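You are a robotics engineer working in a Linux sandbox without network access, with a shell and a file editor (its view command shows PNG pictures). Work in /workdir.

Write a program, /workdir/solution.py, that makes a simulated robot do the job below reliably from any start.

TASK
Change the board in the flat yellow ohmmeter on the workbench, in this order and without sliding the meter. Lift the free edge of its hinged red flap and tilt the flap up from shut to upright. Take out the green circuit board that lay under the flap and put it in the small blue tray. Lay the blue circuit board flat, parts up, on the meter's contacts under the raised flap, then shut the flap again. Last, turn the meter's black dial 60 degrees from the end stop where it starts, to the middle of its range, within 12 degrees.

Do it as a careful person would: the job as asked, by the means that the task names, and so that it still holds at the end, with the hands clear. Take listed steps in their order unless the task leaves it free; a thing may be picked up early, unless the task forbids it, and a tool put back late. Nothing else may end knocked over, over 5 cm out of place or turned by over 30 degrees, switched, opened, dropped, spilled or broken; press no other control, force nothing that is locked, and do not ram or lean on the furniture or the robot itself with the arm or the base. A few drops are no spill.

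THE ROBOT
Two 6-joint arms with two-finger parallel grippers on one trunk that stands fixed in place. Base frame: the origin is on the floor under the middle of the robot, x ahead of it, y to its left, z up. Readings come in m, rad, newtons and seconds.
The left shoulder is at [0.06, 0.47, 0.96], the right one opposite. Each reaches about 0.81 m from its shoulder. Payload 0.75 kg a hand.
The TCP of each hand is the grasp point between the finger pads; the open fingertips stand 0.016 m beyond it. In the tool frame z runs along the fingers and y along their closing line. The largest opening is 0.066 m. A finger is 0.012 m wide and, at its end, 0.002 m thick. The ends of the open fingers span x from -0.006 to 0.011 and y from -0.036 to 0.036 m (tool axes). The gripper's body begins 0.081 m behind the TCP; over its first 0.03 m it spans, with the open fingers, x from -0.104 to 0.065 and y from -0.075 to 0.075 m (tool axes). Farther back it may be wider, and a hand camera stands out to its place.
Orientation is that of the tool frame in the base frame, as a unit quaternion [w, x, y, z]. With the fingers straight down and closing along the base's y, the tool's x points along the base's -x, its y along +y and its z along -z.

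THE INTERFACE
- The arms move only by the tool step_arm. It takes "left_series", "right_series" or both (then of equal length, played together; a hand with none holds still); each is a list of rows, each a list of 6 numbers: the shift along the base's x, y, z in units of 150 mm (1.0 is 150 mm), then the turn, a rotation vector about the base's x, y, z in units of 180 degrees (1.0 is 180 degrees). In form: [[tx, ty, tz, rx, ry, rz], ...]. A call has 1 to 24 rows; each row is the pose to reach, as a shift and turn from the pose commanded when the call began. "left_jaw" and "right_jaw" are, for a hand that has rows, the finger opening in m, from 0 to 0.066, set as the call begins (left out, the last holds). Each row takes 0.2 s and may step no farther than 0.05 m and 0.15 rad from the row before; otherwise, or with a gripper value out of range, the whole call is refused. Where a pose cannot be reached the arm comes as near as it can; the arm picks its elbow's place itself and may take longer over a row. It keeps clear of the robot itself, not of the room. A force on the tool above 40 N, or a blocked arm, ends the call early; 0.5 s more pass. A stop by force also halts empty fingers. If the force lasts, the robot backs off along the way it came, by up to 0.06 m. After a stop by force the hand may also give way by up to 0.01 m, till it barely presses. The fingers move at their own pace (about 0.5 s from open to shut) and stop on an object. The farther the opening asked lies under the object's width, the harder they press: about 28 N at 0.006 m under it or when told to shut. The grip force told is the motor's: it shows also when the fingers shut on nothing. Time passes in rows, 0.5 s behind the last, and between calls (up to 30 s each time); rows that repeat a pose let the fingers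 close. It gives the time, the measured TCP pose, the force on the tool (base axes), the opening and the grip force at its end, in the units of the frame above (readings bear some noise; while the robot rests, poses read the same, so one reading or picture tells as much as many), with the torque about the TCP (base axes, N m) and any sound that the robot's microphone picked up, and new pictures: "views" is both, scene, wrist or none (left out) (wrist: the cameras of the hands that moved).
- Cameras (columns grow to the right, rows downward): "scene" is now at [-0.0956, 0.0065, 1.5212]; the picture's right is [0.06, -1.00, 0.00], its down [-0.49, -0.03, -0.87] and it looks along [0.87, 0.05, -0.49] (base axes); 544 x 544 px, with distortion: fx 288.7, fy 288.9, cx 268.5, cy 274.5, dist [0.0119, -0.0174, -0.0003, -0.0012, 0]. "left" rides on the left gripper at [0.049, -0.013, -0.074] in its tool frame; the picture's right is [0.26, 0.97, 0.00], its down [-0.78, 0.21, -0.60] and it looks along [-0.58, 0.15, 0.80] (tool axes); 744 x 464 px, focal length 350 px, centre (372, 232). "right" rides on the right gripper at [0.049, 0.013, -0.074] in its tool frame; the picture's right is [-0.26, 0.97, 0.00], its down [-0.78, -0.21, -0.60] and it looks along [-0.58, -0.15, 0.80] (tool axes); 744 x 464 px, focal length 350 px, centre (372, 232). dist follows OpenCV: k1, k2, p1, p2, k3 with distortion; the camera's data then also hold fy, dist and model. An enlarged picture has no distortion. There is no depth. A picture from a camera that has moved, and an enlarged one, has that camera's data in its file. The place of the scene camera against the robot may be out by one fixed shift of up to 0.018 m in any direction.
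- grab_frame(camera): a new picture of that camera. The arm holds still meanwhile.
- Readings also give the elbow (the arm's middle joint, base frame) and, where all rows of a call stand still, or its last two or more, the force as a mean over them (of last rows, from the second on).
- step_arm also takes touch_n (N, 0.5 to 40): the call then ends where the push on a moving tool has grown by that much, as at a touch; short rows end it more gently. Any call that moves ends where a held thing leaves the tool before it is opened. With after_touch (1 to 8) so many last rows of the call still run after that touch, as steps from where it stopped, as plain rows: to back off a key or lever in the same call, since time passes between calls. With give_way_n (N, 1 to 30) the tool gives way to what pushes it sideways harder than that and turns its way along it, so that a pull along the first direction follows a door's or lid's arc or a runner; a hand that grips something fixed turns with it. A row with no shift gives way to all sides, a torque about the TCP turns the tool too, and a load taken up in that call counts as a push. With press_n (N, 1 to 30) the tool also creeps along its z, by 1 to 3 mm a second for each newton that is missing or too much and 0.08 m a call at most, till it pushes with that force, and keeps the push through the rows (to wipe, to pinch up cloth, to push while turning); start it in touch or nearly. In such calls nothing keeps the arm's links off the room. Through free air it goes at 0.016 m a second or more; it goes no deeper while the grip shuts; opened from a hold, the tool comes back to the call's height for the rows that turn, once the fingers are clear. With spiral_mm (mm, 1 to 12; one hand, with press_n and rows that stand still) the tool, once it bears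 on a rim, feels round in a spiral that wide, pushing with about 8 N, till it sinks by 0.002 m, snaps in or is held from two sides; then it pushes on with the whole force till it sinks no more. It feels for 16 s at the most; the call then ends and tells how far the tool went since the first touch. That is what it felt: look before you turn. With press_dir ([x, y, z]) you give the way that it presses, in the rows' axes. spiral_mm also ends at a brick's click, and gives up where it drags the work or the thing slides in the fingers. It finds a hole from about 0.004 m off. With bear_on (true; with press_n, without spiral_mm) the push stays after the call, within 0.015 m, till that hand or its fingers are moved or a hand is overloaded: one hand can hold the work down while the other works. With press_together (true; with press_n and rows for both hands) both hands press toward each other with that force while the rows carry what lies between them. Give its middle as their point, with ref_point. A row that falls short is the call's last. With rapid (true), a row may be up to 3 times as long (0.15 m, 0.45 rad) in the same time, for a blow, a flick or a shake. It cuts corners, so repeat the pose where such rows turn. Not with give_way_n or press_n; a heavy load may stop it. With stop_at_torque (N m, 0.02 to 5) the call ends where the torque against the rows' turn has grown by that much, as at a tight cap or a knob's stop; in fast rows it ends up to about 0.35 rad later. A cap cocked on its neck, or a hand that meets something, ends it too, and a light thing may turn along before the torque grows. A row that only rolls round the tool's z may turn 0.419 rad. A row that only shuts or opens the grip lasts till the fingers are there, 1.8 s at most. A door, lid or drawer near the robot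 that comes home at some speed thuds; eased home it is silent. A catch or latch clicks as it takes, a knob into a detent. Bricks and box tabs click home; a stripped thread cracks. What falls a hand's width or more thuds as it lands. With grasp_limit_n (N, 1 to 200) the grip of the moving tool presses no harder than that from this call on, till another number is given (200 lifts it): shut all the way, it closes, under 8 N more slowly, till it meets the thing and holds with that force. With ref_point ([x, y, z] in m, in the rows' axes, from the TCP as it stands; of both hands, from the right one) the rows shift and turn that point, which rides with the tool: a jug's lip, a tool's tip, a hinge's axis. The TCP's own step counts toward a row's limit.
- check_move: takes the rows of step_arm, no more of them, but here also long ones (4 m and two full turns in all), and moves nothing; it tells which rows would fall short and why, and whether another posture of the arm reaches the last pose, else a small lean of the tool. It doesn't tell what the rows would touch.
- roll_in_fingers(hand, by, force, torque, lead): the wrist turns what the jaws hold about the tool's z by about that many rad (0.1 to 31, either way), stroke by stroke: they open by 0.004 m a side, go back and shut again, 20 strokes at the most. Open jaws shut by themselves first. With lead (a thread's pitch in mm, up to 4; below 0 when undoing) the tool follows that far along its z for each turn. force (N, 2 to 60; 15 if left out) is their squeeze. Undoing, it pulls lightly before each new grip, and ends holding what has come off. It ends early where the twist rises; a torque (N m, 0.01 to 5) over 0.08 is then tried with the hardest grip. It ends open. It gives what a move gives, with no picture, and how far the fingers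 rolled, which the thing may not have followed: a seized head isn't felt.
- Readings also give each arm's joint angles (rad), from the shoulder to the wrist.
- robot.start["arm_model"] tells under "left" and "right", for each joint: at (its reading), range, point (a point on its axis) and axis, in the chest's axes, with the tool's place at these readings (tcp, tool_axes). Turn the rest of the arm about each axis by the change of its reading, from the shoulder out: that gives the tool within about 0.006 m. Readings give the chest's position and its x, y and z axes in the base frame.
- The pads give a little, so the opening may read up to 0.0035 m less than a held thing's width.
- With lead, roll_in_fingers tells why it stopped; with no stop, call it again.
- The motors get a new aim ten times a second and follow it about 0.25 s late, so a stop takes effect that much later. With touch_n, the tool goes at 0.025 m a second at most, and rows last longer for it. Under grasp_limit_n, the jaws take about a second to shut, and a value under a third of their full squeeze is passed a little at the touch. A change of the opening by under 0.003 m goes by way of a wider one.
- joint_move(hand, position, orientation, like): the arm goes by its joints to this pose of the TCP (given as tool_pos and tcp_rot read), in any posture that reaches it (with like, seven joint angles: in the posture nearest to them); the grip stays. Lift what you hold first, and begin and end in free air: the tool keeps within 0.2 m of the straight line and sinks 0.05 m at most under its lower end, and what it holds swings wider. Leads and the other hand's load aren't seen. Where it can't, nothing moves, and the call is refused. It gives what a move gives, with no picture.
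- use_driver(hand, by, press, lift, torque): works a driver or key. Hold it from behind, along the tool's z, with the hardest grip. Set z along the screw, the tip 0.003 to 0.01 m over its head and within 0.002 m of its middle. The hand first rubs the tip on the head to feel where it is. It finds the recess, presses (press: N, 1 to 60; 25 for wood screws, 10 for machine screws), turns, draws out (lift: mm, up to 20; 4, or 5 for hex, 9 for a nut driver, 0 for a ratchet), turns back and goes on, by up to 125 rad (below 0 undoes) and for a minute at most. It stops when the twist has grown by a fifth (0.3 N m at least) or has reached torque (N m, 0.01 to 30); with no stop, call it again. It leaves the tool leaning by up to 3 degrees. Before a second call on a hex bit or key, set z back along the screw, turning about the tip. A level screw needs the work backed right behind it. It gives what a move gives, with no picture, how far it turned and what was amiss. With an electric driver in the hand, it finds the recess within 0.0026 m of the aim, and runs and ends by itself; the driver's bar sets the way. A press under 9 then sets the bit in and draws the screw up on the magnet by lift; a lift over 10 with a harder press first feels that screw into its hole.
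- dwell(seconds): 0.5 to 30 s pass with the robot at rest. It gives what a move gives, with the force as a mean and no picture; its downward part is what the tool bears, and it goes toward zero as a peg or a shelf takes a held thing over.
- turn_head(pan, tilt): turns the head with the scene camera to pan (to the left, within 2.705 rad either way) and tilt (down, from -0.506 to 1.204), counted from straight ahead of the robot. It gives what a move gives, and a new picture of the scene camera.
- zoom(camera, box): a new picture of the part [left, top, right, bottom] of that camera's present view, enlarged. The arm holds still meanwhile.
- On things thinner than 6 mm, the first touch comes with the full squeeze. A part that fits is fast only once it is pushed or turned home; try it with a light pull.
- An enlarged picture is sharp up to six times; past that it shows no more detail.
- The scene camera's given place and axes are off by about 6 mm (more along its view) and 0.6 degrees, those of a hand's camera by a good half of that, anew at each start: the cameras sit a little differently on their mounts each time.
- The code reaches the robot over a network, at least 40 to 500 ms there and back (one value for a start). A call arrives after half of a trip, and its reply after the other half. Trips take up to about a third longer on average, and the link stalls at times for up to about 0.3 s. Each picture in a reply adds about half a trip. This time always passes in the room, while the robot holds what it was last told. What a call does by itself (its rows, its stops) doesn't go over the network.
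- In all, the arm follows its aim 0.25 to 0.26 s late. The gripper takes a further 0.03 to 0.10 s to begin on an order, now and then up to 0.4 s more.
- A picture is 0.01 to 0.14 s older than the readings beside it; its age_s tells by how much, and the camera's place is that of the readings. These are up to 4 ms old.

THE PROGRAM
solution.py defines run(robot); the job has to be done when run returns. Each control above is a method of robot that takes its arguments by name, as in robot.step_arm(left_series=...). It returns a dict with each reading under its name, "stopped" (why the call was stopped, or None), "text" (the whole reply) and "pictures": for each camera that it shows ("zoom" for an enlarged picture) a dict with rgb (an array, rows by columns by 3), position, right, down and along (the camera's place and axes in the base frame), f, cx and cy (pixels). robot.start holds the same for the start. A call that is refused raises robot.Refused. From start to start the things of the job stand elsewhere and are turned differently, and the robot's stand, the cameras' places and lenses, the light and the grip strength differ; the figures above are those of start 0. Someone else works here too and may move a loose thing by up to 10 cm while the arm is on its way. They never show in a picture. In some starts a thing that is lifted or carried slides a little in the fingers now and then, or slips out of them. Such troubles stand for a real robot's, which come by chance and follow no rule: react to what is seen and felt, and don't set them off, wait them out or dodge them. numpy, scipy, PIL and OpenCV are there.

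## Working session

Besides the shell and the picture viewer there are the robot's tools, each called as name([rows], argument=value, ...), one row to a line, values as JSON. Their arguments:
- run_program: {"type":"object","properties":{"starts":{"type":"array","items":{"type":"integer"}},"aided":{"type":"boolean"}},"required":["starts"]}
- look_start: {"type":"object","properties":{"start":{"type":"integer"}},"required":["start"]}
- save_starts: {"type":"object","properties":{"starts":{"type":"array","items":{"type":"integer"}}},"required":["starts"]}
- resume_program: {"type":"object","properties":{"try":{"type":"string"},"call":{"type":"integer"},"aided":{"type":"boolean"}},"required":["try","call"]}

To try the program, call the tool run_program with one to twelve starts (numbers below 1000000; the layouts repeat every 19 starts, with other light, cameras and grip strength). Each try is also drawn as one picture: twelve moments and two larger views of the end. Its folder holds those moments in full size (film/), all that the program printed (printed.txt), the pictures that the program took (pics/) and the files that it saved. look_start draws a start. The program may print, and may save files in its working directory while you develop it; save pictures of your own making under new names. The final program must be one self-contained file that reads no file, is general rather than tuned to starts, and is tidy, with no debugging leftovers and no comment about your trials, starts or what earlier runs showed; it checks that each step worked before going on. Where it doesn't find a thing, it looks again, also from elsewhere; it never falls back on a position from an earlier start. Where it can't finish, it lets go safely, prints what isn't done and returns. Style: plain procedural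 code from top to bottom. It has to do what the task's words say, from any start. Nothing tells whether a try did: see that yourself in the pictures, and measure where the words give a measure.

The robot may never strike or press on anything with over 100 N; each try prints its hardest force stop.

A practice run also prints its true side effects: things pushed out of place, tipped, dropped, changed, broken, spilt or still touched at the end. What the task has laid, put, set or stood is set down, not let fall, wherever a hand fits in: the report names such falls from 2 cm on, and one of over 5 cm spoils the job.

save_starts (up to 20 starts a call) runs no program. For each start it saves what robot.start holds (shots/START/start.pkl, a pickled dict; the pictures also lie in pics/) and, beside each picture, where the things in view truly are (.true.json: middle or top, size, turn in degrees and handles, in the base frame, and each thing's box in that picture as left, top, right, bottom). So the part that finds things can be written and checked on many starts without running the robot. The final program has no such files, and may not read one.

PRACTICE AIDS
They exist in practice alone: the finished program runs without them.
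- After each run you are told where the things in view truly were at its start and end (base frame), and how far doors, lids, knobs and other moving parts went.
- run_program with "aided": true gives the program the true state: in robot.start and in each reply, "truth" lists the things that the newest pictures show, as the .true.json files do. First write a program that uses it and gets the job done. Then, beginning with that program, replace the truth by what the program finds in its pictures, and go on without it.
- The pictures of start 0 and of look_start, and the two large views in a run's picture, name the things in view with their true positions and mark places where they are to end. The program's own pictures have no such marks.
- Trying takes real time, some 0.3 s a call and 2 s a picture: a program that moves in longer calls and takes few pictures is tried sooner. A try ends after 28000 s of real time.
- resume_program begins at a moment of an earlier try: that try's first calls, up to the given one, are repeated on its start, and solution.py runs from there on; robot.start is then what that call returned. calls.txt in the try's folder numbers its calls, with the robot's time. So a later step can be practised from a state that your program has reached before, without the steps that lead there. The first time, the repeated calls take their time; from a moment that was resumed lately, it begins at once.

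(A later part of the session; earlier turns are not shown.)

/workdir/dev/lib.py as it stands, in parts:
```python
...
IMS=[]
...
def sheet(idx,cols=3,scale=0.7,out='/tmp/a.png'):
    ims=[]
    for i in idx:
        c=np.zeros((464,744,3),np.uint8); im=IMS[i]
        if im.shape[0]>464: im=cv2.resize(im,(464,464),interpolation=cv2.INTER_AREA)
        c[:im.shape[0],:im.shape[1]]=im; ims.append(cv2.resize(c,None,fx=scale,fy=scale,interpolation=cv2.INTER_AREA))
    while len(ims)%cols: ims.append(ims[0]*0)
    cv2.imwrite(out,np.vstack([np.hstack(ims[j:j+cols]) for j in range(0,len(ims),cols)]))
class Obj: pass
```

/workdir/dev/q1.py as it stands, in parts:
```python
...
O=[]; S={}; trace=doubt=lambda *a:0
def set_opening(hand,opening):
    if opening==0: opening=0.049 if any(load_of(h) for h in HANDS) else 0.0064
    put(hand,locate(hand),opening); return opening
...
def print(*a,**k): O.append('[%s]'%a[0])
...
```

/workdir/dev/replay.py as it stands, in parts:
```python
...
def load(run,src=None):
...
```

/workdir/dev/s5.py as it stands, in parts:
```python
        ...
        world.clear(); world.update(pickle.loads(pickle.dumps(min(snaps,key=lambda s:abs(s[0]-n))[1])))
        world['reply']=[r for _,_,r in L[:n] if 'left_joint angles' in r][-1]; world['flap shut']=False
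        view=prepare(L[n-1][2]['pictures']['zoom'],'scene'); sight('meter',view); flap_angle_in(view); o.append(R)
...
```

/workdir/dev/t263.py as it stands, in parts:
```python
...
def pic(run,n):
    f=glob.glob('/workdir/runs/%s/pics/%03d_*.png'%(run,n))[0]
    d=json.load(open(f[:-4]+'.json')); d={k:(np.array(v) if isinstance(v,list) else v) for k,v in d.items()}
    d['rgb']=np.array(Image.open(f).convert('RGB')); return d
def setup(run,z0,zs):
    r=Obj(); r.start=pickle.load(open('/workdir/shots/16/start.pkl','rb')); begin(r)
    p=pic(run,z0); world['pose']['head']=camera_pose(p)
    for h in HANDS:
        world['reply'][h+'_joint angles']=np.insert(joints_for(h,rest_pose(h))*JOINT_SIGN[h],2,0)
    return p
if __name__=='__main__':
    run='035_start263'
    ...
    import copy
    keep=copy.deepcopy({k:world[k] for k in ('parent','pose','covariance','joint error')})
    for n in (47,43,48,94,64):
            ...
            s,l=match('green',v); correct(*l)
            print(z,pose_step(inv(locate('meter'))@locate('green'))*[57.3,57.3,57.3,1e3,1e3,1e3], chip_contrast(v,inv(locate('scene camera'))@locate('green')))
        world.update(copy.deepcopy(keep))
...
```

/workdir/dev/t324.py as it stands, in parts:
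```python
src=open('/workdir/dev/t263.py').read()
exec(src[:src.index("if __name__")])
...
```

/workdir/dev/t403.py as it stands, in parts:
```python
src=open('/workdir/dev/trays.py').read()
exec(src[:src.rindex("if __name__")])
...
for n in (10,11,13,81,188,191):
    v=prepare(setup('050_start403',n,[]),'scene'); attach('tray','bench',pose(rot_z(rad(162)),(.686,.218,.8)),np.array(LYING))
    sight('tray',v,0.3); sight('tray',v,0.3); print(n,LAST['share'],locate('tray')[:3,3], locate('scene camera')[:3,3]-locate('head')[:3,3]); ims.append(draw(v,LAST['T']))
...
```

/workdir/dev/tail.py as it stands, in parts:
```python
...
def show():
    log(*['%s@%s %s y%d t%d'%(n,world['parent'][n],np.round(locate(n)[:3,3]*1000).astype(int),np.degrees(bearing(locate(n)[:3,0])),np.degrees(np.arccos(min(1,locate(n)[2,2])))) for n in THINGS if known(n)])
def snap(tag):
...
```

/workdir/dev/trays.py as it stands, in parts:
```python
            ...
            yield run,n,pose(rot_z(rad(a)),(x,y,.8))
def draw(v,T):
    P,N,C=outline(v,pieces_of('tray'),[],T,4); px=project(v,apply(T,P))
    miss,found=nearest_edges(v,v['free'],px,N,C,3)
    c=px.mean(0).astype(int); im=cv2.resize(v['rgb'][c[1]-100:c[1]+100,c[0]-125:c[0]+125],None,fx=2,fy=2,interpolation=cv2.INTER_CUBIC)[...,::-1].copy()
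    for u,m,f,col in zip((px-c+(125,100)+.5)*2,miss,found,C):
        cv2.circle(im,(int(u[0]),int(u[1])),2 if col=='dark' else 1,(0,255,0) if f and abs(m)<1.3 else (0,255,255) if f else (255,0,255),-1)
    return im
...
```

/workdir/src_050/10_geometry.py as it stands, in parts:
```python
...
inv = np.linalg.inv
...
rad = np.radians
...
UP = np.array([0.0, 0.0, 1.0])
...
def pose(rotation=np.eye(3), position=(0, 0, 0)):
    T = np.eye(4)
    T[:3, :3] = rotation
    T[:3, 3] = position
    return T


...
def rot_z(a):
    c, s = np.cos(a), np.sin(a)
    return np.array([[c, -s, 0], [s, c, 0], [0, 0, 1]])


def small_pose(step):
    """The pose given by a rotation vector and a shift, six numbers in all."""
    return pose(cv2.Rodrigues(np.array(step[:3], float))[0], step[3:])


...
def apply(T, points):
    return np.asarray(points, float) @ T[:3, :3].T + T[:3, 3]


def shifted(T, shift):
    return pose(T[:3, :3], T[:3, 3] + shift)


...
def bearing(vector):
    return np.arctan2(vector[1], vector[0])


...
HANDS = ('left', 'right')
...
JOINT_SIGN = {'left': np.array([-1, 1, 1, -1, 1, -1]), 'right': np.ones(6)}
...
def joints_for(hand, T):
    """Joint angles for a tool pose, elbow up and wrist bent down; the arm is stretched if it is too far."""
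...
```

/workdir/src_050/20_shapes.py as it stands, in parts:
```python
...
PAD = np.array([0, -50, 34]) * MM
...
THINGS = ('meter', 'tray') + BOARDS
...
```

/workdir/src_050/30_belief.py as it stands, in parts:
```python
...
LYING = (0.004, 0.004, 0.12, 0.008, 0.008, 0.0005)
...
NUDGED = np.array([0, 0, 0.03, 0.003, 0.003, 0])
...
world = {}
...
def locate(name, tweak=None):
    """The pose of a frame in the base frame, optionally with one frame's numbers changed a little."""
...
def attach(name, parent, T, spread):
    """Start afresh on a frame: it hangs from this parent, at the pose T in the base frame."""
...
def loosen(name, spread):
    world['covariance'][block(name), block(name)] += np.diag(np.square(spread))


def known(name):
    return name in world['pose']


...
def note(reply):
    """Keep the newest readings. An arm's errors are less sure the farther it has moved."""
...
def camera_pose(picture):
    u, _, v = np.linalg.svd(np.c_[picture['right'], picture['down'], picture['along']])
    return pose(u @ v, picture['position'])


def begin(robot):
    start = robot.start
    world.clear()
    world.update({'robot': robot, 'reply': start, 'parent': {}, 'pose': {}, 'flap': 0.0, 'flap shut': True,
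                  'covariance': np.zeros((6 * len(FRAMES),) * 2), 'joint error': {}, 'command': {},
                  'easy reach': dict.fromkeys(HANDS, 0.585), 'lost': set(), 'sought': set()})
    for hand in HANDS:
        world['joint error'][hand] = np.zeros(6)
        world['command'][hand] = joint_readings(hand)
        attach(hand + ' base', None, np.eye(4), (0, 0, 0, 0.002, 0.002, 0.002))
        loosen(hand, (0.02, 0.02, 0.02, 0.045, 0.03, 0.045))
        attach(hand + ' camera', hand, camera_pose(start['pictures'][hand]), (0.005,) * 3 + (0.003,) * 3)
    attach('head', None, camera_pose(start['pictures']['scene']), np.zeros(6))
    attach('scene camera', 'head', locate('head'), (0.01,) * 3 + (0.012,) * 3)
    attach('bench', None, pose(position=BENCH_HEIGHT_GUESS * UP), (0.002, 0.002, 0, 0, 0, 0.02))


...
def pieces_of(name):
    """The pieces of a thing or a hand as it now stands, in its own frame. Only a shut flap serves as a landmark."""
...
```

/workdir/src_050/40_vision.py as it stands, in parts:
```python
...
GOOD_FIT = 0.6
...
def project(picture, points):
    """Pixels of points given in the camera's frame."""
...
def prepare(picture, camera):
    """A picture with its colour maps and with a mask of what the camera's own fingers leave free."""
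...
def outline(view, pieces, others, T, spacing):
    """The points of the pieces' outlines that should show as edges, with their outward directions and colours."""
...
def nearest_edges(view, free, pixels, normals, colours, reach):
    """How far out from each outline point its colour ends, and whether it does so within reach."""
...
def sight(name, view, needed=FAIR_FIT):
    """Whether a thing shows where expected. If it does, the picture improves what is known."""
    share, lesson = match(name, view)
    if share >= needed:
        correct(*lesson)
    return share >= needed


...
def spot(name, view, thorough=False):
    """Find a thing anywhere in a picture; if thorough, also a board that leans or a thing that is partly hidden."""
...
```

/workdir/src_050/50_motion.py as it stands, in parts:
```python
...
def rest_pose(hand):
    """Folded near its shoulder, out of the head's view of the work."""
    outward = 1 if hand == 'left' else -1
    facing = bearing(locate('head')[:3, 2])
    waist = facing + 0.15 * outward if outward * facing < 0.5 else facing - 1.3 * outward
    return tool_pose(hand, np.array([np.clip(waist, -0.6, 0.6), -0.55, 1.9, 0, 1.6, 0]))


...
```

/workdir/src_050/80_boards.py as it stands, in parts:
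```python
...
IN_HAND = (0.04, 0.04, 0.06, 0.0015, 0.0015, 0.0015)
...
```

View /tmp/a.png

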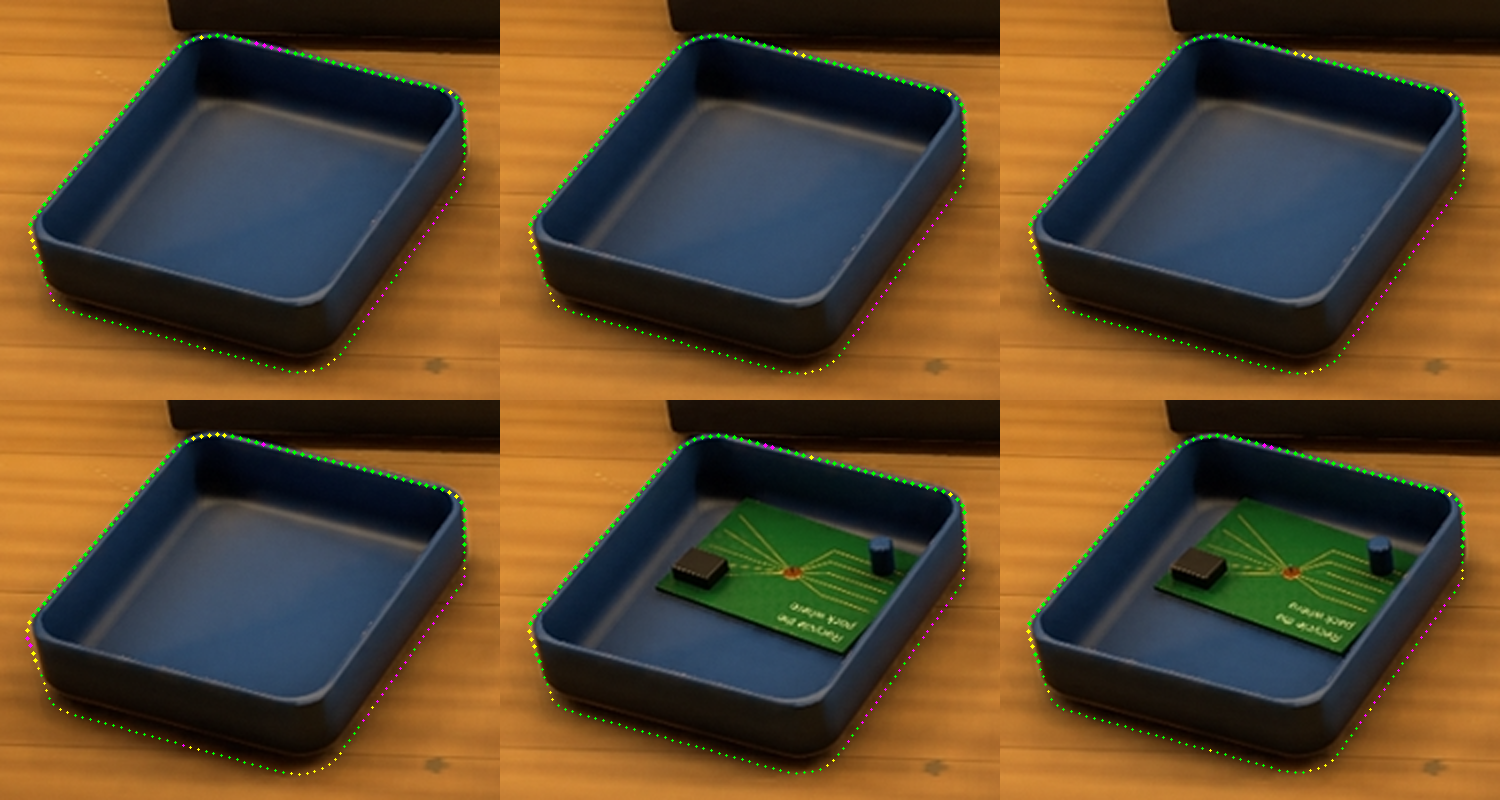

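```bash
cd /workdir && cat > dev/t403b.py <<'E'
src=open('/workdir/dev/t263.py').read()
exec(src[:src.index("if __name__")])
run='050_start403'
start,L=pickle.load(open('/workdir/runs/051_start403/calls.pkl','rb'))
r=Obj(); r.start=start; begin(r)
mount={h:world['pose'][h+' camera'].copy() for h in HANDS}
def setq(h,T):
    rep=dict(world['reply']); rep[h+'_joint angles']=np.insert(joints_for(h,T)*JOINT_SIGN[h],2,0); note(rep)
def st(): print('   ',*['%s %s y%d'%(n,np.round((locate(n)[:3,3]-locate('meter')[:3,3])*1000).astype(int),np.degrees(bearing(locate(n)[:3,0]))) for n in THINGS if known(n)],'bench',locate('bench')[2,3].round(4),'jerr',world['joint error']['left']*1000)
def hv(n,h='left',op=0.066):
    p=pic(run,n); setq(h,camera_pose(p)@inv(mount[h])); world['reply'][h+'_opening']=op
    if op>0.06: sight(h,prepare(p,h),GOOD_FIT)
    return prepare(p,h)
def sv(n): return prepare(pic(run,n),'scene')
def head(n):
    world['pose']['head']=camera_pose(pic(run,n)); loosen('scene camera',(0.003,)*3+(0.004,)*3)
head(1)
for h in HANDS: setq(h,rest_pose(h))
print(spot('meter',sv(5))); head(6)
attach('green','meter',locate('meter')@pose(rot_z(-np.pi/2),PAD),(0.004,0.004,0.05,0.003,0.003,0.0003))
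sight('meter',sv(7)); st()
print(spot('tray',sv(10)))
print(spot('tray',hv(16))); st(); setq('left',rest_pose('left'))
print(spot('blue',sv(20))); st()
print(sight('meter',hv(23),GOOD_FIT)); st()
print(sight('meter',hv(25),GOOD_FIT)); st()
print('truth tray rel [78 208] blue [92 -160]')
sheet([i for i in range(len(IMS))][-8:],4,0.6)
E
python3 dev/t403b.py; grep -h -m1 "sight tray   scene" runs/0[34]*/log.txt | awk '{print $7}' | sort -n | tr '\n' ' '
```

```text
  meter  scene camera  share 0.84 surprise 0.4 [-0.1 -4.9  0.4 -0.   0.   6. ]
True
  meter  scene camera  share 0.94 surprise 0.4 [-0.2 -0.7 -0.6 -1.2  0.4  0.6]
    meter [0 0 0] y0 green [  0 -50  34] y-89 bench 0.8022 jerr [0. 0. 0. 0. 0. 0.]
  tray   scene camera  share 0.59 surprise 1.8 [ 0.6 12.4  1.4  1.2  1.   0.3]
False
  left   left camera   share 0.96 surprise 3.2 [ 0.4 -5.1  4.7 -4.6 -0.6  7.5]
  tray   left camera   share 0.91 surprise 2.9 [-29.9  95.8   0.6   1.7  -0.2   7.2]
True
    meter [0 0 0] y0 tray [ 47 190   0] y161 green [  0 -50  34] y-89 bench 0.7876 jerr [ -0.1   4.6  15.5 -36.4  69.3  -7.9]
  blue   scene camera  share 0.87 surprise 0.2 [-0.1 -0.3  0.2 -0.  -0.   0.2]
True
    meter [0 0 0] y0 tray [ 47 190   0] y161 green [  0 -50  34] y-89 blue [  93 -160    0] y-96 bench 0.7876 jerr [ -0.1   4.6  15.5 -36.4  69.4  -7.9]
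  left   left camera   share 0.75 surprise 0.5 [ 0.3 -1.4  1.2 -0.   0.   0.1]
  meter  left camera   share 0.78 surprise 2.6 [ -2.6  24.5 -13.3 -29.  -15.8   2.7]
True
    meter [0 0 0] y0 tray [ 69 207   0] y162 green [  0 -50  34] y-89 blue [  92 -160    0] y-96 bench 0.7886 jerr [ 20.2  12.3  12.1 -22.1  50.5  -1.2]
  left   left camera   share 0.72 surprise 0.5 [ 0.1  0.2  1.2 -0.   0.   0.2]
  meter  left camera   share 0.88 surprise 1.6 [ 4.8 16.6  3.5 -0.8  2.  -2.1]
True
    meter [0 0 0] y0 tray [ 70 206   0] y162 green [  0 -50  34] y-89 blue [  93 -160    0] y-96 bench 0.7898 jerr [ 10.1  12.6   9.1  -5.9  47.6 -18.5]
truth tray rel [78 208] blue [92 -160]
0.63 0.63 0.64 0.65 0.66 0.68 0.70 0.71 0.72 0.72 0.74 0.74 0.74 0.75 0.76 0.76 0.77 0.78 0.78 0.78 0.78 0.79 0.79 0.80 0.80 0.80 0.82 0.82 0.82 0.83 0.83 0.83 0.84 0.84 0.84 0.85 0.85 0.85 0.86 0.86 0.87 0.90 0.90 0.90 0.91 0.91 0.92 0.92 0.92 0.92 0.93 
```

View /tmp/a.png

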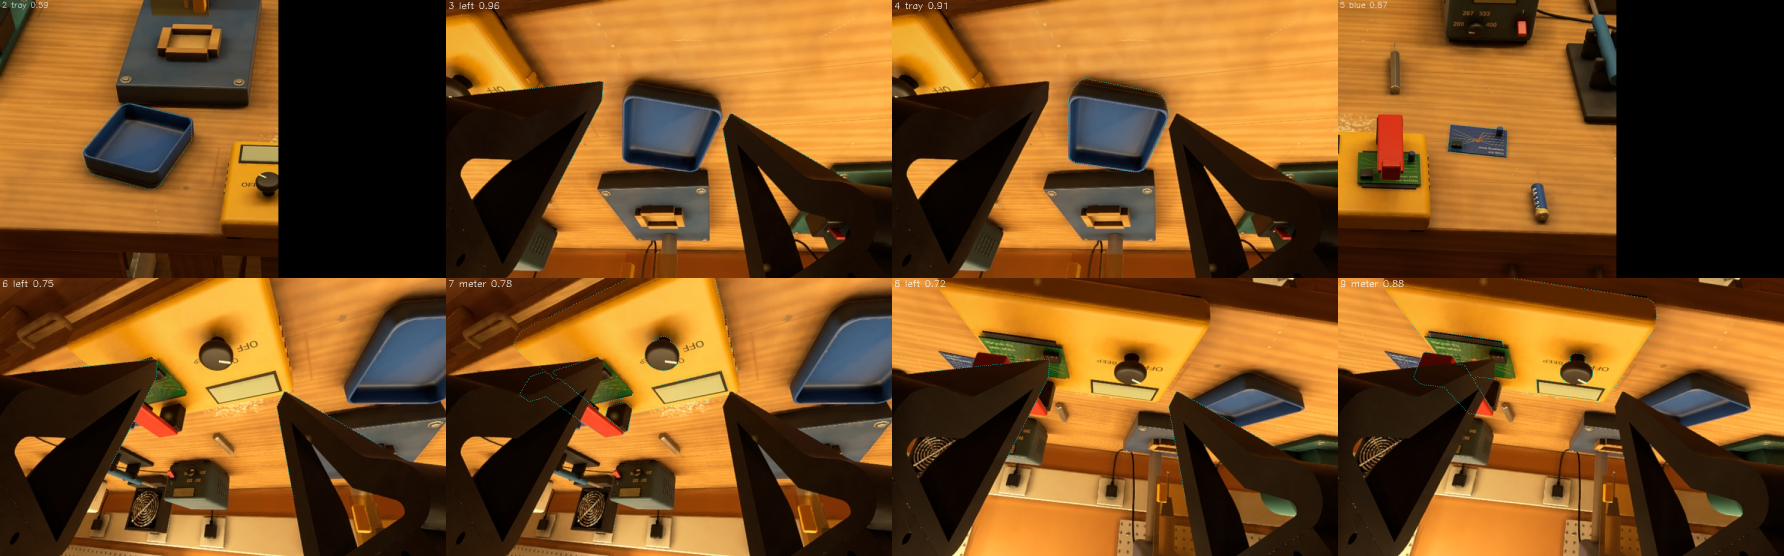

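```bash
cd /workdir && cat > dev/t403c.py <<'E'
src=open('/workdir/dev/t403b.py').read()
exec(src[:src.index("print(spot('tray',sv(10)))")])
s2=open('/workdir/dev/trays.py').read()
exec(s2[s2.index('def draw'):s2.rindex('if __name__')])
v=sv(10)
attach('tray','bench',locate('meter')@pose(rot_z(rad(162)),(.078,.208,0)),np.array(LYING))
sight('tray',v,0.3); st()
T=inv(locate('scene camera'))@locate('tray')
P,N,C=outline(v,pieces_of('tray'),[],T,4); px=project(v,apply(T,P)); miss,found=nearest_edges(v,v['free'],px,N,C,5)
print(' '.join('%s%.1f'%(c[0],m) if f else 'x' for c,m,f in zip(C,miss,found)))
cv2.imwrite('/tmp/a.png',cv2.resize(draw(v,T),None,fx=2,fy=2))
E
python3 dev/t403c.py; python3 - <<'E'
import json,glob
for s in (4,0,2,7,11,15):
    for f in glob.glob('/workdir/shots/%d/pics/*scene*.true.json'%s):
        d=json.load(open(f))
        for t in (d if isinstance(d,list) else d.get('things',d.values())):
            if 'tray' in str(t): print(s,t)
E
```

```text
  meter  scene camera  share 0.84 surprise 0.4 [-0.1 -4.9  0.4 -0.   0.   6. ]
True
  meter  scene camera  share 0.94 surprise 0.4 [-0.2 -0.7 -0.6 -1.2  0.4  0.6]
    meter [0 0 0] y0 green [  0 -50  34] y-89 bench 0.8022 jerr [0. 0. 0. 0. 0. 0.]
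  tray   scene camera  share 0.59 surprise 1.7 [-0.6 11.2 -0.6  3.8  0.5  0.5]
    meter [0 0 0] y0 tray [ 74 209   0] y162 green [  0 -50  34] y-89 bench 0.8001 jerr [0. 0. 0. 0. 0. 0.]
d3.0 d3.4 d3.8 d4.3 s4.5 s3.5 s1.2 s-1.0 s3.2 s-1.9 s1.7 s-2.0 s-1.8 s-1.8 s-1.8 s-1.7 s-1.9 s-1.8 s-1.8 s-2.0 s-1.8 s-2.1 s-2.1 s-1.8 s-1.9 s-2.0 s-1.9 s-1.8 s-1.8 s-1.9 x s-2.0 s-2.2 s-2.7 s2.2 s0.0 s0.7 s0.5 s0.1 s0.2 s0.1 s0.6 s0.5 s0.5 s0.5 s1.0 s1.0 s1.5 s1.5 s1.4 s1.6 s2.2 s0.2 s0.8 s0.9 s0.3 s0.4 s0.4 s0.9 s1.0 s0.9 s0.8 s0.4 s0.4 s0.5 s0.5 s0.4 s-0.2 s-1.1 s-0.9 s-1.3 s-2.5 s-3.5 s-1.2 s-0.1 s-0.5 d-1.0 d-1.7 d-2.0 d-2.3 d-2.2 d-1.2 d-0.3 d-0.0 d0.2 d0.0 d-0.1 d0.1 d0.1 d0.1 d0.1 d0.1 d0.0 d0.1 d-0.0 d0.0 d0.0 d-0.0 d-0.0 d-0.1 d-0.0 d-0.1 d-0.1 d0.0 d-0.0 d-0.2 d-0.1 d-0.1 d-0.1 d0.3 d0.5 d1.7 d2.0 d1.9 d2.0 d2.3 d2.1 d2.0 d2.1 d2.2 x x x x d2.2 d2.1 d0.3 d0.1 d0.2 d0.3 d0.5 d0.6 d0.3 d0.3 d0.5 d0.4 d0.5 d0.6 d0.4 d0.3 d0.5 d0.5 d0.5 d1.7 d2.2 d3.4 d3.6 d2.7
4 {'name': 'parts tray', 'centre': [0.686, 0.218, 0.812], 'size': [0.11, 0.1, 0.025], 'yaw': 162.0, 'tilt': 0, 'foot_top_z': [0.8, 0.825]}
0 {'name': 'parts tray', 'centre': [0.661, 0.14, 0.812], 'size': [0.11, 0.1, 0.025], 'yaw': -165.0, 'tilt': 0, 'foot_top_z': [0.8, 0.825], 'box': [225, 339, 255, 356]}
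2 {'name': 'parts tray', 'centre': [0.664, 0.188, 0.812], 'size': [0.11, 0.1, 0.025], 'yaw': -152.0, 'tilt': 0, 'foot_top_z': [0.8, 0.825], 'box': [256, 269, 268, 290]}
7 {'name': 'parts tray', 'centre': [0.588, 0.208, 0.812], 'size': [0.11, 0.1, 0.025], 'yaw': 90.0, 'tilt': 0, 'foot_top_z': [0.8, 0.825], 'box': [169, 257, 207, 286]}
11 {'name': 'parts tray', 'centre': [0.604, 0.2, 0.812], 'size': [0.11, 0.1, 0.025], 'yaw': 59.0, 'tilt': 0, 'foot_top_z': [0.8, 0.825], 'box': [188, 308, 220, 337]}
15 {'name': 'parts tray', 'centre': [0.677, 0.149, 0.812], 'size': [0.11, 0.1, 0.025], 'yaw': -174.0, 'tilt': 0, 'foot_top_z': [0.8, 0.825], 'box': [214, 238, 234, 248]}
```

View /tmp/a.png

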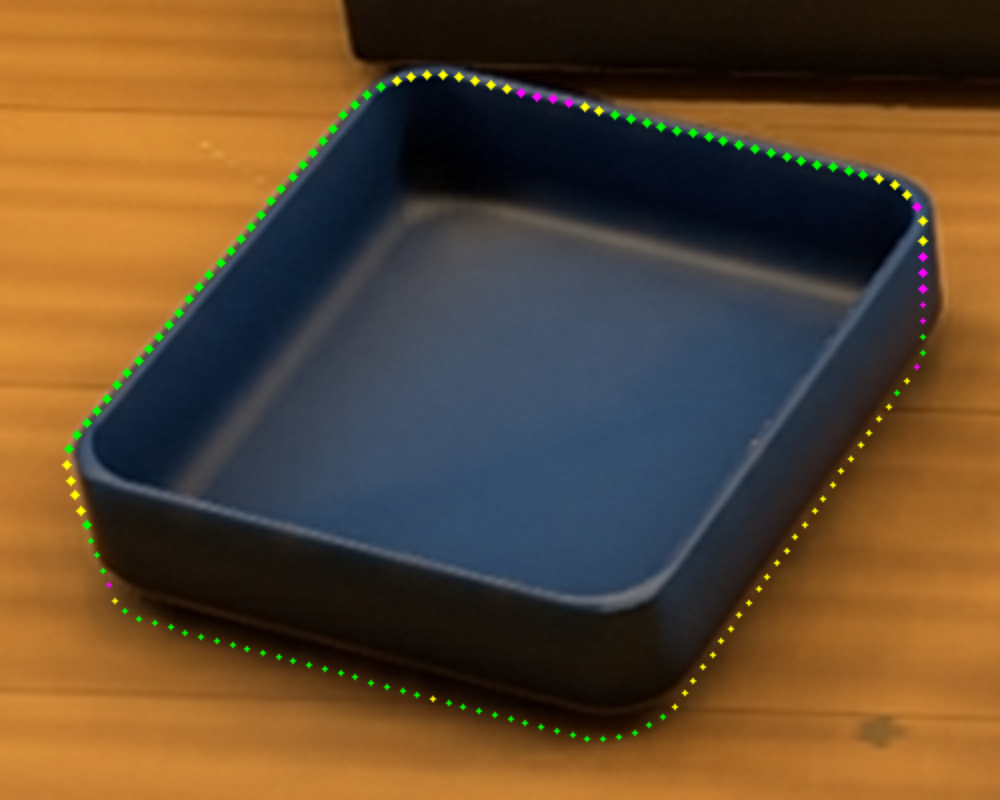

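```bash
cd /workdir && cat > dev/t403d.py <<'E'
src=open('/workdir/dev/t403b.py').read()
exec(src[:src.index("print('truth")])
IMS.clear()
def hand(): print('      tcp rel meter',(locate('left')[:3,3]-locate('meter')[:3,3])*1000, 'green rel tray',(locate('green')[:3,3]-locate('tray')[:3,3])*1000)
setq('left',rest_pose('left'))
sight('meter',hv(31,'right'),GOOD_FIT); sight('meter',sv(32)); sight('meter',hv(36,'right')); sight('meter',hv(38,'right',0.028))
world['flap']=rad(93); world['flap shut']=False; sight('meter',sv(48)); setq('right',rest_pose('right')); st()
for n,op in ((54,.066),(56,.022)):
    v=hv(n,'left',op); loosen('green',NUDGED); sight('meter',v,GOOD_FIT); sight('green',v); st()
v=hv(62,'left',.005); attach('green','left',shifted(locate('green'),0.011*UP),IN_HAND); loosen('green',IN_HAND); sight('meter',v,GOOD_FIT); sight('green',v); st()
for n in (66,67,70,71):
    print(n); v=hv(n,'left',.005); loosen('green',IN_HAND); sight('meter',v,GOOD_FIT); sight('green',v); st(); hand()
loosen('tray',NUDGED); print(sight('tray',v),sight('tray',sv(72))); st(); hand()
for n in (87,89,91):
    print(n); v=hv(n,'left',.005); loosen('green',IN_HAND); sight('meter',v,GOOD_FIT); sight('green',v); st(); hand()
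E
python3 dev/t403d.py | tail -48
```

```text
  green  left camera   share 0.81 surprise 1.3 [-3.5  2.6 19.   0.7  0.4 -0.6]
    meter [0 0 0] y0 tray [ 70 206   0] y162 green [  1 -51  34] y-88 blue [  94 -159    0] y-95 bench 0.7949 jerr [  7.6   6.3   2.3 -10.5  57.9 -19.8]
  meter  left camera   share 0.81 surprise 1.3 [-2.6 -2.1  2.3 -0.1  1.1  0.2]
  green  left camera   share 0.77 surprise 1.5 [ -5.3  -0.1 -12.3   0.8   0.6  -0.5]
    meter [0 0 0] y0 tray [ 69 206   0] y162 green [  2 -52  34] y-88 blue [  94 -159    0] y-95 bench 0.7946 jerr [  6.9   2.6  11.2  -9.8  53.2 -19.5]
  meter  left camera   share 0.59 surprise 1.3 [-2.3  3.1 -0.1  0.1 -0.8  0.8]
  green  left camera   share 0.90 surprise 1.4 [ 0.1 -5.6 53.7  1.5 -0.7  2. ]
    meter [0 0 0] y0 tray [ 69 206   0] y162 green [  1 -53  47] y-85 blue [  94 -159    0] y-95 bench 0.7946 jerr [  6.9   2.6  11.2  -9.7  53.2 -19.6]
66
  meter  left camera   share 0.00 surprise 1.7 [ -9.1 -12.3 -11.7  -0.9  -1.4   4.9]
  green  left camera   share 0.38 surprise 1.8 [-31.5 -54.5  41.1   0.3  -0.1  -1. ]
    meter [0 0 0] y0 tray [ 69 206   0] y162 green [115 195  38] y-93 blue [  94 -159    0] y-95 bench 0.7946 jerr [  6.9   2.6  11.2  -9.7  53.2 -19.6]
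      tcp rel meter [121.9 176.7  56.8] green rel tray [ 46.3 -11.   38.9]
67
  meter  left camera   share 0.00 surprise 1.7 [ -7.  -13.5 -14.5  -1.9  -1.    4. ]
  green  left camera   share 0.74 surprise 2.7 [ 59.6 -63.9 106.8   2.   -2.   -2.8]
    meter [0 0 0] y0 tray [ 69 206   0] y162 green [112 195  29] y-87 blue [  94 -159    0] y-95 bench 0.7946 jerr [  7.    2.6  11.2  -9.7  53.2 -19.6]
      tcp rel meter [121.3 178.2  50.2] green rel tray [ 43.3 -11.3  29.7]
70
  meter  left camera   share 0.00 surprise 0.0 [0. 0. 0. 0. 0. 0.]
  green  left camera   share 0.68 surprise 0.3 [ 0.1 -5.4 -5.7  0.2  0.2 -0.3]
    meter [0 0 0] y0 tray [ 69 206   0] y162 green [117 193  42] y-77 blue [  94 -159    0] y-95 bench 0.7946 jerr [  7.    2.6  11.2  -9.7  53.2 -19.6]
      tcp rel meter [128.5 178.2  63.6] green rel tray [ 48.1 -13.3  42.7]
71
  meter  left camera   share 0.00 surprise 0.0 [0. 0. 0. 0. 0. 0.]
  green  left camera   share 0.69 surprise 0.0 [ 0.6 -0.6  0.1  0.   0.  -0. ]
    meter [0 0 0] y0 tray [ 69 206   0] y162 green [117 193  43] y-77 blue [  94 -159    0] y-95 bench 0.7946 jerr [  7.    2.6  11.2  -9.7  53.2 -19.6]
      tcp rel meter [128.4 178.1  64. ] green rel tray [ 48.1 -13.4  43.1]
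  tray   left camera   share 0.00 surprise 0.0 [0. 0. 0. 0. 0. 0.]
  tray   scene camera  share 0.54 surprise 1.4 [ 2.3  4.7  2.9 -1.7 -5.3 -0.4]
False True
    meter [0 0 0] y0 tray [ 72 211  -1] y163 green [117 193  43] y-77 blue [  94 -159    0] y-95 bench 0.7945 jerr [  7.1   3.3  10.5 -10.3  53.9 -18.9]
      tcp rel meter [128.4 178.   64.1] green rel tray [ 45.1 -18.   43.2]
87
  meter  left camera   share 0.66 surprise 4.0 [-27.3   6.9  17.7   1.3 -12.4   2.6]
  green  left camera   share 0.75 surprise 0.1 [-0.2  0.7  0.1  0.2 -0.  -0.1]
    meter [0 0 0] y0 tray [ 73 211   0] y162 green [69 36 70] y-79 blue [  94 -159    0] y-96 bench 0.7956 jerr [ 14.4   6.4  -0.3 -12.   76.4  18.3]
      tcp rel meter [79.1 20.5 90.8] green rel tray [  -4.1 -174.4   70.2]
89
  meter  left camera   share 0.00 surprise 0.0 [0. 0. 0. 0. 0. 0.]
  green  left camera   share 0.67 surprise 2.5 [ 45.6 -63.3   3.8   0.6   0.4  -2.4]
    meter [0 0 0] y0 tray [ 73 211   0] y162 green [120 190  44] y-78 blue [  94 -159    0] y-96 bench 0.7956 jerr [ 14.4   6.4  -0.3 -12.   76.4  18.3]
      tcp rel meter [130.5 176.2  67.5] green rel tray [ 47.6 -20.4  44.1]
91
  meter  left camera   share 0.00 surprise 0.0 [0. 0. 0. 0. 0. 0.]
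  green  left camera   share 0.65 surprise 0.2 [ 4.6 -3.1  0.9  0.1  0.1 -0.2]
    meter [0 0 0] y0 tray [ 73 211   0] y162 green [121 190  44] y-78 blue [  94 -159    0] y-96 bench 0.7956 jerr [ 14.4   6.4  -0.3 -12.   76.4  18.3]
      tcp rel meter [130.7 176.3  67.5] green rel tray [ 48.  -20.4  44. ]
```

```bash
cd /workdir && cat > dev/t403e.py <<'E'
src=open('/workdir/dev/t403b.py').read()
exec(src[:src.index("head(1)")])
import sys
Q=[]
def trace(kind,name,view,T,share,surprise,step): Q.append('%s %.2f/%.1f'%(name[0],share,surprise))
seed=int(sys.argv[1]); rng=np.random.default_rng(seed)
setq0=setq
def setq(h,T): setq0(h,T@small_pose(rng.normal(size=6)*0.0007))
head(1)
for h in HANDS: setq(h,rest_pose(h))
spot('meter',sv(5)); head(6)
attach('green','meter',locate('meter')@pose(rot_z(-np.pi/2),PAD),(0.004,0.004,0.05,0.003,0.003,0.0003))
sight('meter',sv(7)); Q.clear()
def tr(): Q.append('%s y%d'%(np.round((locate('tray')[:2,3]-locate('meter')[:2,3])*1000).astype(int),np.degrees(bearing(locate('tray')[:3,0])))+str((world['joint error']['left'][3:]*1000).round()))
spot('tray',hv(16)); tr(); setq('left',rest_pose('left'))
sight('meter',hv(23),GOOD_FIT); tr()
sight('meter',hv(25),GOOD_FIT); tr()
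print(seed,' | '.join(Q))
E
nproc; seq 0 15 | xargs -P 4 -I{} python3 dev/t403e.py {}
```

```text
2
0 l 0.96/3.2 | t 0.91/2.9 | [ 48 189] y-18[-38.  69.  -9.] | l 0.75/0.5 | m 0.78/2.6 | [ 69 207] y-17[-23.  50.  -0.] | l 0.72/0.5 | m 0.88/1.8 | [ 70 206] y-17[ -5.  47. -19.]
1 l 0.96/3.2 | t 0.92/2.9 | [ 47 190] y-18[-37.  69.  -9.] | l 0.75/0.5 | m 0.78/2.5 | [ 69 207] y-17[-24.  51.  -0.] | l 0.72/0.5 | m 0.88/1.8 | [ 69 206] y-17[ -5.  50. -18.]
3 l 0.96/3.2 | t 0.92/2.9 | [ 48 190] y-18[-36.  70.  -9.] | l 0.75/0.5 | m 0.78/2.6 | [ 69 207] y-17[-22.  51.  -3.] | l 0.72/0.5 | m 0.88/1.6 | [ 70 207] y-17[ -6.  47. -19.]
2 l 0.96/3.2 | t 0.91/2.9 | [ 48 190] y-18[-35.  69.  -8.] | l 0.75/0.5 | m 0.78/2.8 | [ 70 208] y-17[-24.  49.  -1.] | l 0.72/0.5 | m 0.88/2.0 | [ 71 208] y-17[ -3.  46. -22.]
5 l 0.96/3.2 | t 0.92/2.9 | [ 48 189] y-18[-37.  68.  -9.] | l 0.75/0.5 | m 0.78/2.6 | [ 70 207] y-17[-22.  50.   0.] | l 0.72/0.5 | m 0.88/1.6 | [ 71 206] y-17[ -7.  47. -18.]
4 l 0.96/3.2 | t 0.91/3.0 | [ 46 189] y161[-36.  70.  -8.] | l 0.75/0.5 | m 0.78/2.9 | [ 68 205] y162[-22.  50.  -2.] | l 0.72/0.5 | m 0.88/2.0 | [ 69 205] y162[ -1.  47. -25.]
7 l 0.96/3.2 | t 0.92/3.0 | [ 46 189] y-18[-37.  70.  -9.] | l 0.75/0.5 | m 0.78/2.7 | [ 68 206] y-17[-23.  51.   1.] | l 0.72/0.5 | m 0.88/1.9 | [ 69 206] y-17[ -7.  46. -17.]
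6 l 0.96/3.2 | t 0.91/3.0 | [ 48 191] y161[-36.  70.  -8.] | l 0.75/0.5 | m 0.78/2.7 | [ 69 207] y162[-23.  51.  -2.] | l 0.72/0.5 | m 0.88/2.0 | [ 69 207] y162[ -6.  50. -18.]
8 l 0.96/3.2 | t 0.91/3.0 | [ 47 190] y161[-35.  70.  -8.] | l 0.75/0.5 | m 0.78/2.6 | [ 70 208] y162[-22.  51.  -0.] | l 0.72/0.5 | m 0.88/1.7 | [ 70 207] y162[ -7.  46. -18.]
9 l 0.96/3.2 | t 0.92/2.9 | [ 48 189] y161[-36.  69.  -8.] | l 0.75/0.5 | m 0.78/2.8 | [ 70 206] y162[-23.  50.  -2.] | l 0.72/0.5 | m 0.87/1.7 | [ 70 205] y162[ -5.  48. -21.]
10 l 0.96/3.2 | t 0.91/2.9 | [ 48 190] y161[-37.  68.  -8.] | l 0.75/0.5 | m 0.79/2.3 | [ 70 206] y162[-21.  51.  -2.] | l 0.72/0.5 | m 0.88/1.6 | [ 70 206] y162[ -7.  49. -20.]
11 l 0.96/3.2 | t 0.91/2.9 | [ 48 191] y-18[-35.  69.  -9.] | l 0.75/0.5 | m 0.79/2.6 | [ 70 208] y-17[-23.  50.   0.] | l 0.72/0.5 | m 0.88/2.1 | [ 70 208] y-17[ -6.  47. -17.]
12 l 0.96/3.2 | t 0.91/3.0 | [ 47 191] y161[-37.  70.  -8.] | l 0.75/0.5 | m 0.78/2.9 | [ 69 207] y162[-24.  50.  -1.] | l 0.72/0.5 | m 0.88/1.8 | [ 70 207] y162[ -6.  48. -21.]
13 l 0.96/3.2 | t 0.92/2.9 | [ 47 189] y-18[-37.  68.  -9.] | l 0.75/0.5 | m 0.78/2.6 | [ 70 207] y-17[-22.  50.   0.] | l 0.72/0.5 | m 0.87/2.0 | [ 70 206] y-17[ -7.  46. -18.]
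15 l 0.96/3.2 | t 0.91/3.0 | [ 47 190] y161[-36.  70.  -8.] | l 0.75/0.5 | m 0.78/3.0 | [ 70 207] y162[-23.  50.  -2.] | l 0.72/0.5 | m 0.88/1.8 | [ 71 207] y162[ -4.  47. -21.]
14 l 0.96/3.2 | t 0.90/2.9 | [ 48 189] y161[-36.  68.  -8.] | l 0.75/0.5 | m 0.78/2.7 | [ 69 206] y162[-22.  50.  -2.] | l 0.72/0.5 | m 0.88/1.7 | [ 69 206] y162[ -4.  48. -21.]
```

```bash
cd /workdir && for n in 005_zoom 006_scene 016_left 023_left; do for r in 050 051; do head -c 260 runs/${r}_start403/pics/$n.json; echo; done; done; diff <(sed 's/ *$//' runs/050_start403/solution.py) dev/final_050.py | head -3
cat > dev/t403f.py <<'E'
src=open('/workdir/dev/t403b.py').read()
exec(src[:src.index("head(1)")])
for i in (13,18):
    o=L[i][2]; p=o['pictures']['left']
    print((joints_for('left',camera_pose(p)@inv(mount['left']))-np.delete(o['left_joint angles'],2)*JOINT_SIGN['left'])*1000, o['left_opening'])
    q=pic('051_start403',{13:16,18:23}[i]); print(np.abs(q['rgb'].astype(int)-p['rgb']).max(), {k:v for k,v in p.items() if k!='rgb'})
E
python3 dev/t403f.py
```

```text
{"position": [-0.1073, -0.011, 1.4957], "right": [-0.1095, -0.994, 0.0], "down": [-0.6773, 0.0746, -0.7319], "along": [0.7275, -0.0801, -0.6814], "f": 1622.0, "cx": 383.2, "cy": 334.5, "age_s": 0.042}
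{"position": [-0.1072, -0.011, 1.4958], "right": [-0.1095, -0.994, 0.0], "down": [-0.677, 0.0746, -0.7322], "along": [0.7278, -0.0801, -0.6811], "f": 1622.0, "cx": 383.2, "cy": 334.2, "age_s": 0.032}
{"position": [-0.1076, 0.0047, 1.4944], "right": [0.047, -0.9989, 0.0], "down": [-0.6905, -0.0325, -0.7226], "along": [0.7218, 0.034, -0.6913], "f": 280.3, "cx": 268.5, "cy": 274.5, "fy": 280.5, "dist": [0.0119, -0.0174, -0.0003, -0.0012, 0], "model": "radial"
{"position": [-0.1076, 0.0048, 1.4943], "right": [0.0477, -0.9989, 0.0], "down": [-0.6908, -0.033, -0.7223], "along": [0.7215, 0.0344, -0.6916], "f": 280.3, "cx": 268.5, "cy": 274.5, "fy": 280.5, "dist": [0.0119, -0.0174, -0.0003, -0.0012, 0], "model": "radial
{"position": [0.5143, 0.2494, 0.9764], "right": [0.1725, 0.9828, -0.0648], "down": [0.6258, -0.0585, 0.7778], "along": [0.7607, -0.1748, -0.6252], "f": 350.2, "cx": 372.0, "cy": 232.0, "age_s": 0.044}
{"position": [0.514, 0.2487, 0.9761], "right": [0.1704, 0.9833, -0.0637], "down": [0.6254, -0.0579, 0.7782], "along": [0.7615, -0.1725, -0.6248], "f": 350.2, "cx": 372.0, "cy": 232.0, "age_s": 0.013}
{"position": [0.4851, 0.1084, 0.973], "right": [0.4367, 0.8957, -0.0834], "down": [0.4506, -0.1376, 0.882], "along": [0.7786, -0.4228, -0.4637], "f": 350.2, "cx": 372.0, "cy": 232.0, "age_s": 0.042}
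{"position": [0.4924, 0.1024, 0.9811], "right": [0.4469, 0.8904, -0.0861], "down": [0.3928, -0.1089, 0.9132], "along": [0.8037, -0.4419, -0.3984], "f": 350.2, "cx": 372.0, "cy": 232.0, "age_s": 0.02}
[ 0.2  1.4 -3.2 -0.2  3.4  0.2] 0.0661
0 {'position': array([0.5, 0.2, 1. ]), 'right': array([ 0.2,  1. , -0.1]), 'down': array([ 0.6, -0.1,  0.8]), 'along': array([ 0.8, -0.2, -0.6]), 'f': 350.2, 'cx': 372.0, 'cy': 232.0, 'age_s': 0.013}
[ 1.5  1.  -1.4 -1.9  1.9  0.7] 0.0661
0 {'position': array([0.5, 0.1, 1. ]), 'right': array([ 0.4,  0.9, -0.1]), 'down': array([ 0.4, -0.1,  0.9]), 'along': array([ 0.8, -0.4, -0.4]), 'f': 350.2, 'cx': 372.0, 'cy': 232.0, 'age_s': 0.02}
```

```bash
cd /workdir && sed -i 's/\*0.0007))/*np.array([3,3,3,1.5,1.5,1.5])*1e-3))/' dev/t403e.py && seq 0 23 | xargs -P 2 -I{} python3 dev/t403e.py {} | cut -c1-200 | awk -F'|' '{print $1,$2,$3,$5,$8,$9}'
```

```text
1 l 0.96/3.2   t 0.91/3.0   [ 47 191] y-18[-38.  69.  -9.]   m 0.78/2.4   m 0.89/2.6   [ 68 206] y-17[ -5.  58. -13.]
0 l 0.96/3.2   t 0.92/3.0   [ 48 189] y-18[-42.  69.  -9.]   m 0.78/2.7   m 0.89/2.2   [ 70 207] y-17[ -5.  45. -20.]
2 l 0.96/3.2   t 0.91/3.0   [ 47 191] y-18[-37.  70.  -9.]   m 0.78/3.1   m 0.89/2.8   [ 71 209] y-17[ -1.  43. -25.]
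3 l 0.96/3.2   t 0.92/2.9   [ 49 190] y161[-37.  69.  -8.]   m 0.79/2.5   m 0.88/1.7   [ 70 208] y162[ -7.  44. -19.]
4 l 0.96/3.2   t 0.92/2.9   [ 45 189] y-18[-35.  68.  -8.]   m 0.78/3.2   m 0.89/2.8   [ 69 204] y-16[  6.  45. -34.]
5 l 0.96/3.2   t 0.90/2.8   [ 49 188] y-18[-40.  65.  -9.]   m 0.78/2.6   m 0.88/1.6   [ 72 206] y-17[ -9.  46. -16.]
6 l 0.96/3.2   t 0.91/3.1   [ 47 192] y161[-37.  72.  -8.]   m 0.78/2.8   m 0.88/2.9   [ 68 208] y162[ -7.  55. -19.]
7 l 0.96/3.2   t 0.92/3.0   [ 46 189] y-18[-36.  70.  -9.]   m 0.78/2.7   m 0.88/2.5   [ 67 205] y-17[-10.  44. -14.]
8 l 0.96/3.2   t 0.91/2.9   [ 48 190] y-18[-33.  69.  -8.]   m 0.78/2.5   m 0.89/1.7   [ 70 209] y-17[-11.  43. -16.]
9 l 0.96/3.2   t 0.91/2.8   [ 48 188] y-18[-37.  66.  -8.]   m 0.78/3.0   m 0.87/2.3   [ 71 204] y-17[ -3.  47. -20.]
10 l 0.96/3.2   t 0.91/2.8   [ 48 190] y-18[-37.  67.  -9.]   m 0.78/2.1   m 0.87/1.9   [ 70 205] y-17[ -9.  51. -21.]
11 l 0.96/3.2   t 0.90/2.9   [ 48 192] y-18[-34.  68.  -9.]   m 0.78/2.5   m 0.88/3.0   [ 69 209] y-17[ -6.  48. -12.]
12 l 0.96/3.2   t 0.91/3.1   [ 46 192] y-18[-41.  71.  -9.]   m 0.77/3.2   m 0.87/2.1   [ 69 208] y-17[ -6.  49. -22.]
13 l 0.96/3.2   t 0.91/2.8   [ 47 189] y-18[-37.  67.  -9.]   m 0.78/2.6   m 0.87/2.9   [ 70 207] y-17[ -9.  44. -15.]
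14 l 0.96/3.2   t 0.91/2.7   [ 48 189] y-18[-35.  64.  -8.]   m 0.78/2.7   m 0.89/1.9   [ 69 206] y-17[  0.  48. -21.]
15 l 0.96/3.2   t 0.92/3.1   [ 47 191] y161[-36.  72.  -8.]   m 0.77/3.5   m 0.88/2.0   [ 71 207] y162[ -2.  46. -25.]
16 l 0.96/3.2   t 0.91/2.9   [ 47 190] y161[-37.  68.  -8.]   m 0.78/2.9   m 0.89/2.4   [ 70 206] y162[ -0.  56. -24.]
17 l 0.96/3.2   t 0.91/2.8   [ 49 190] y-18[-41.  66.  -9.]   m 0.78/3.0   m 0.83/4.0   [ 77 207] y-17[ -8.  45. -32.]
19 l 0.96/3.2   t 0.92/2.9   [ 45 188] y161[-37.  69.  -9.]   m 0.79/2.7   m 0.88/2.2   [ 68 207] y161[-11.  45. -14.]
18 l 0.96/3.2   t 0.90/2.9   [ 47 192] y-18[-35.  70.  -9.]   m 0.78/2.5   m 0.88/2.0   [ 70 208] y-17[ -6.  45. -17.]
20 l 0.96/3.2   t 0.92/3.0   [ 49 191] y-18[-37.  70.  -9.]   m 0.78/2.9   m 0.87/3.5   [ 73 206] y-17[  0.  43. -38.]
21 l 0.96/3.2   t 0.73/1.6   [103 176] y71[-31.  28.  -7.]   m 0.40/3.1   m 0.89/4.1   [119 196] y71[-23.  36.  21.]
22 l 0.96/3.2   t 0.91/2.8   [ 47 188] y-18[-32.  66.  -9.]   m 0.78/2.3   m 0.88/3.2   [ 71 205] y-17[ -0.  53. -29.]
23 l 0.96/3.2   t 0.91/2.8   [ 48 189] y-18[-37.  66.  -9.]   m 0.78/2.1   m 0.89/5.5   [ 66 207] y-17[-15.  46.   3.]
```

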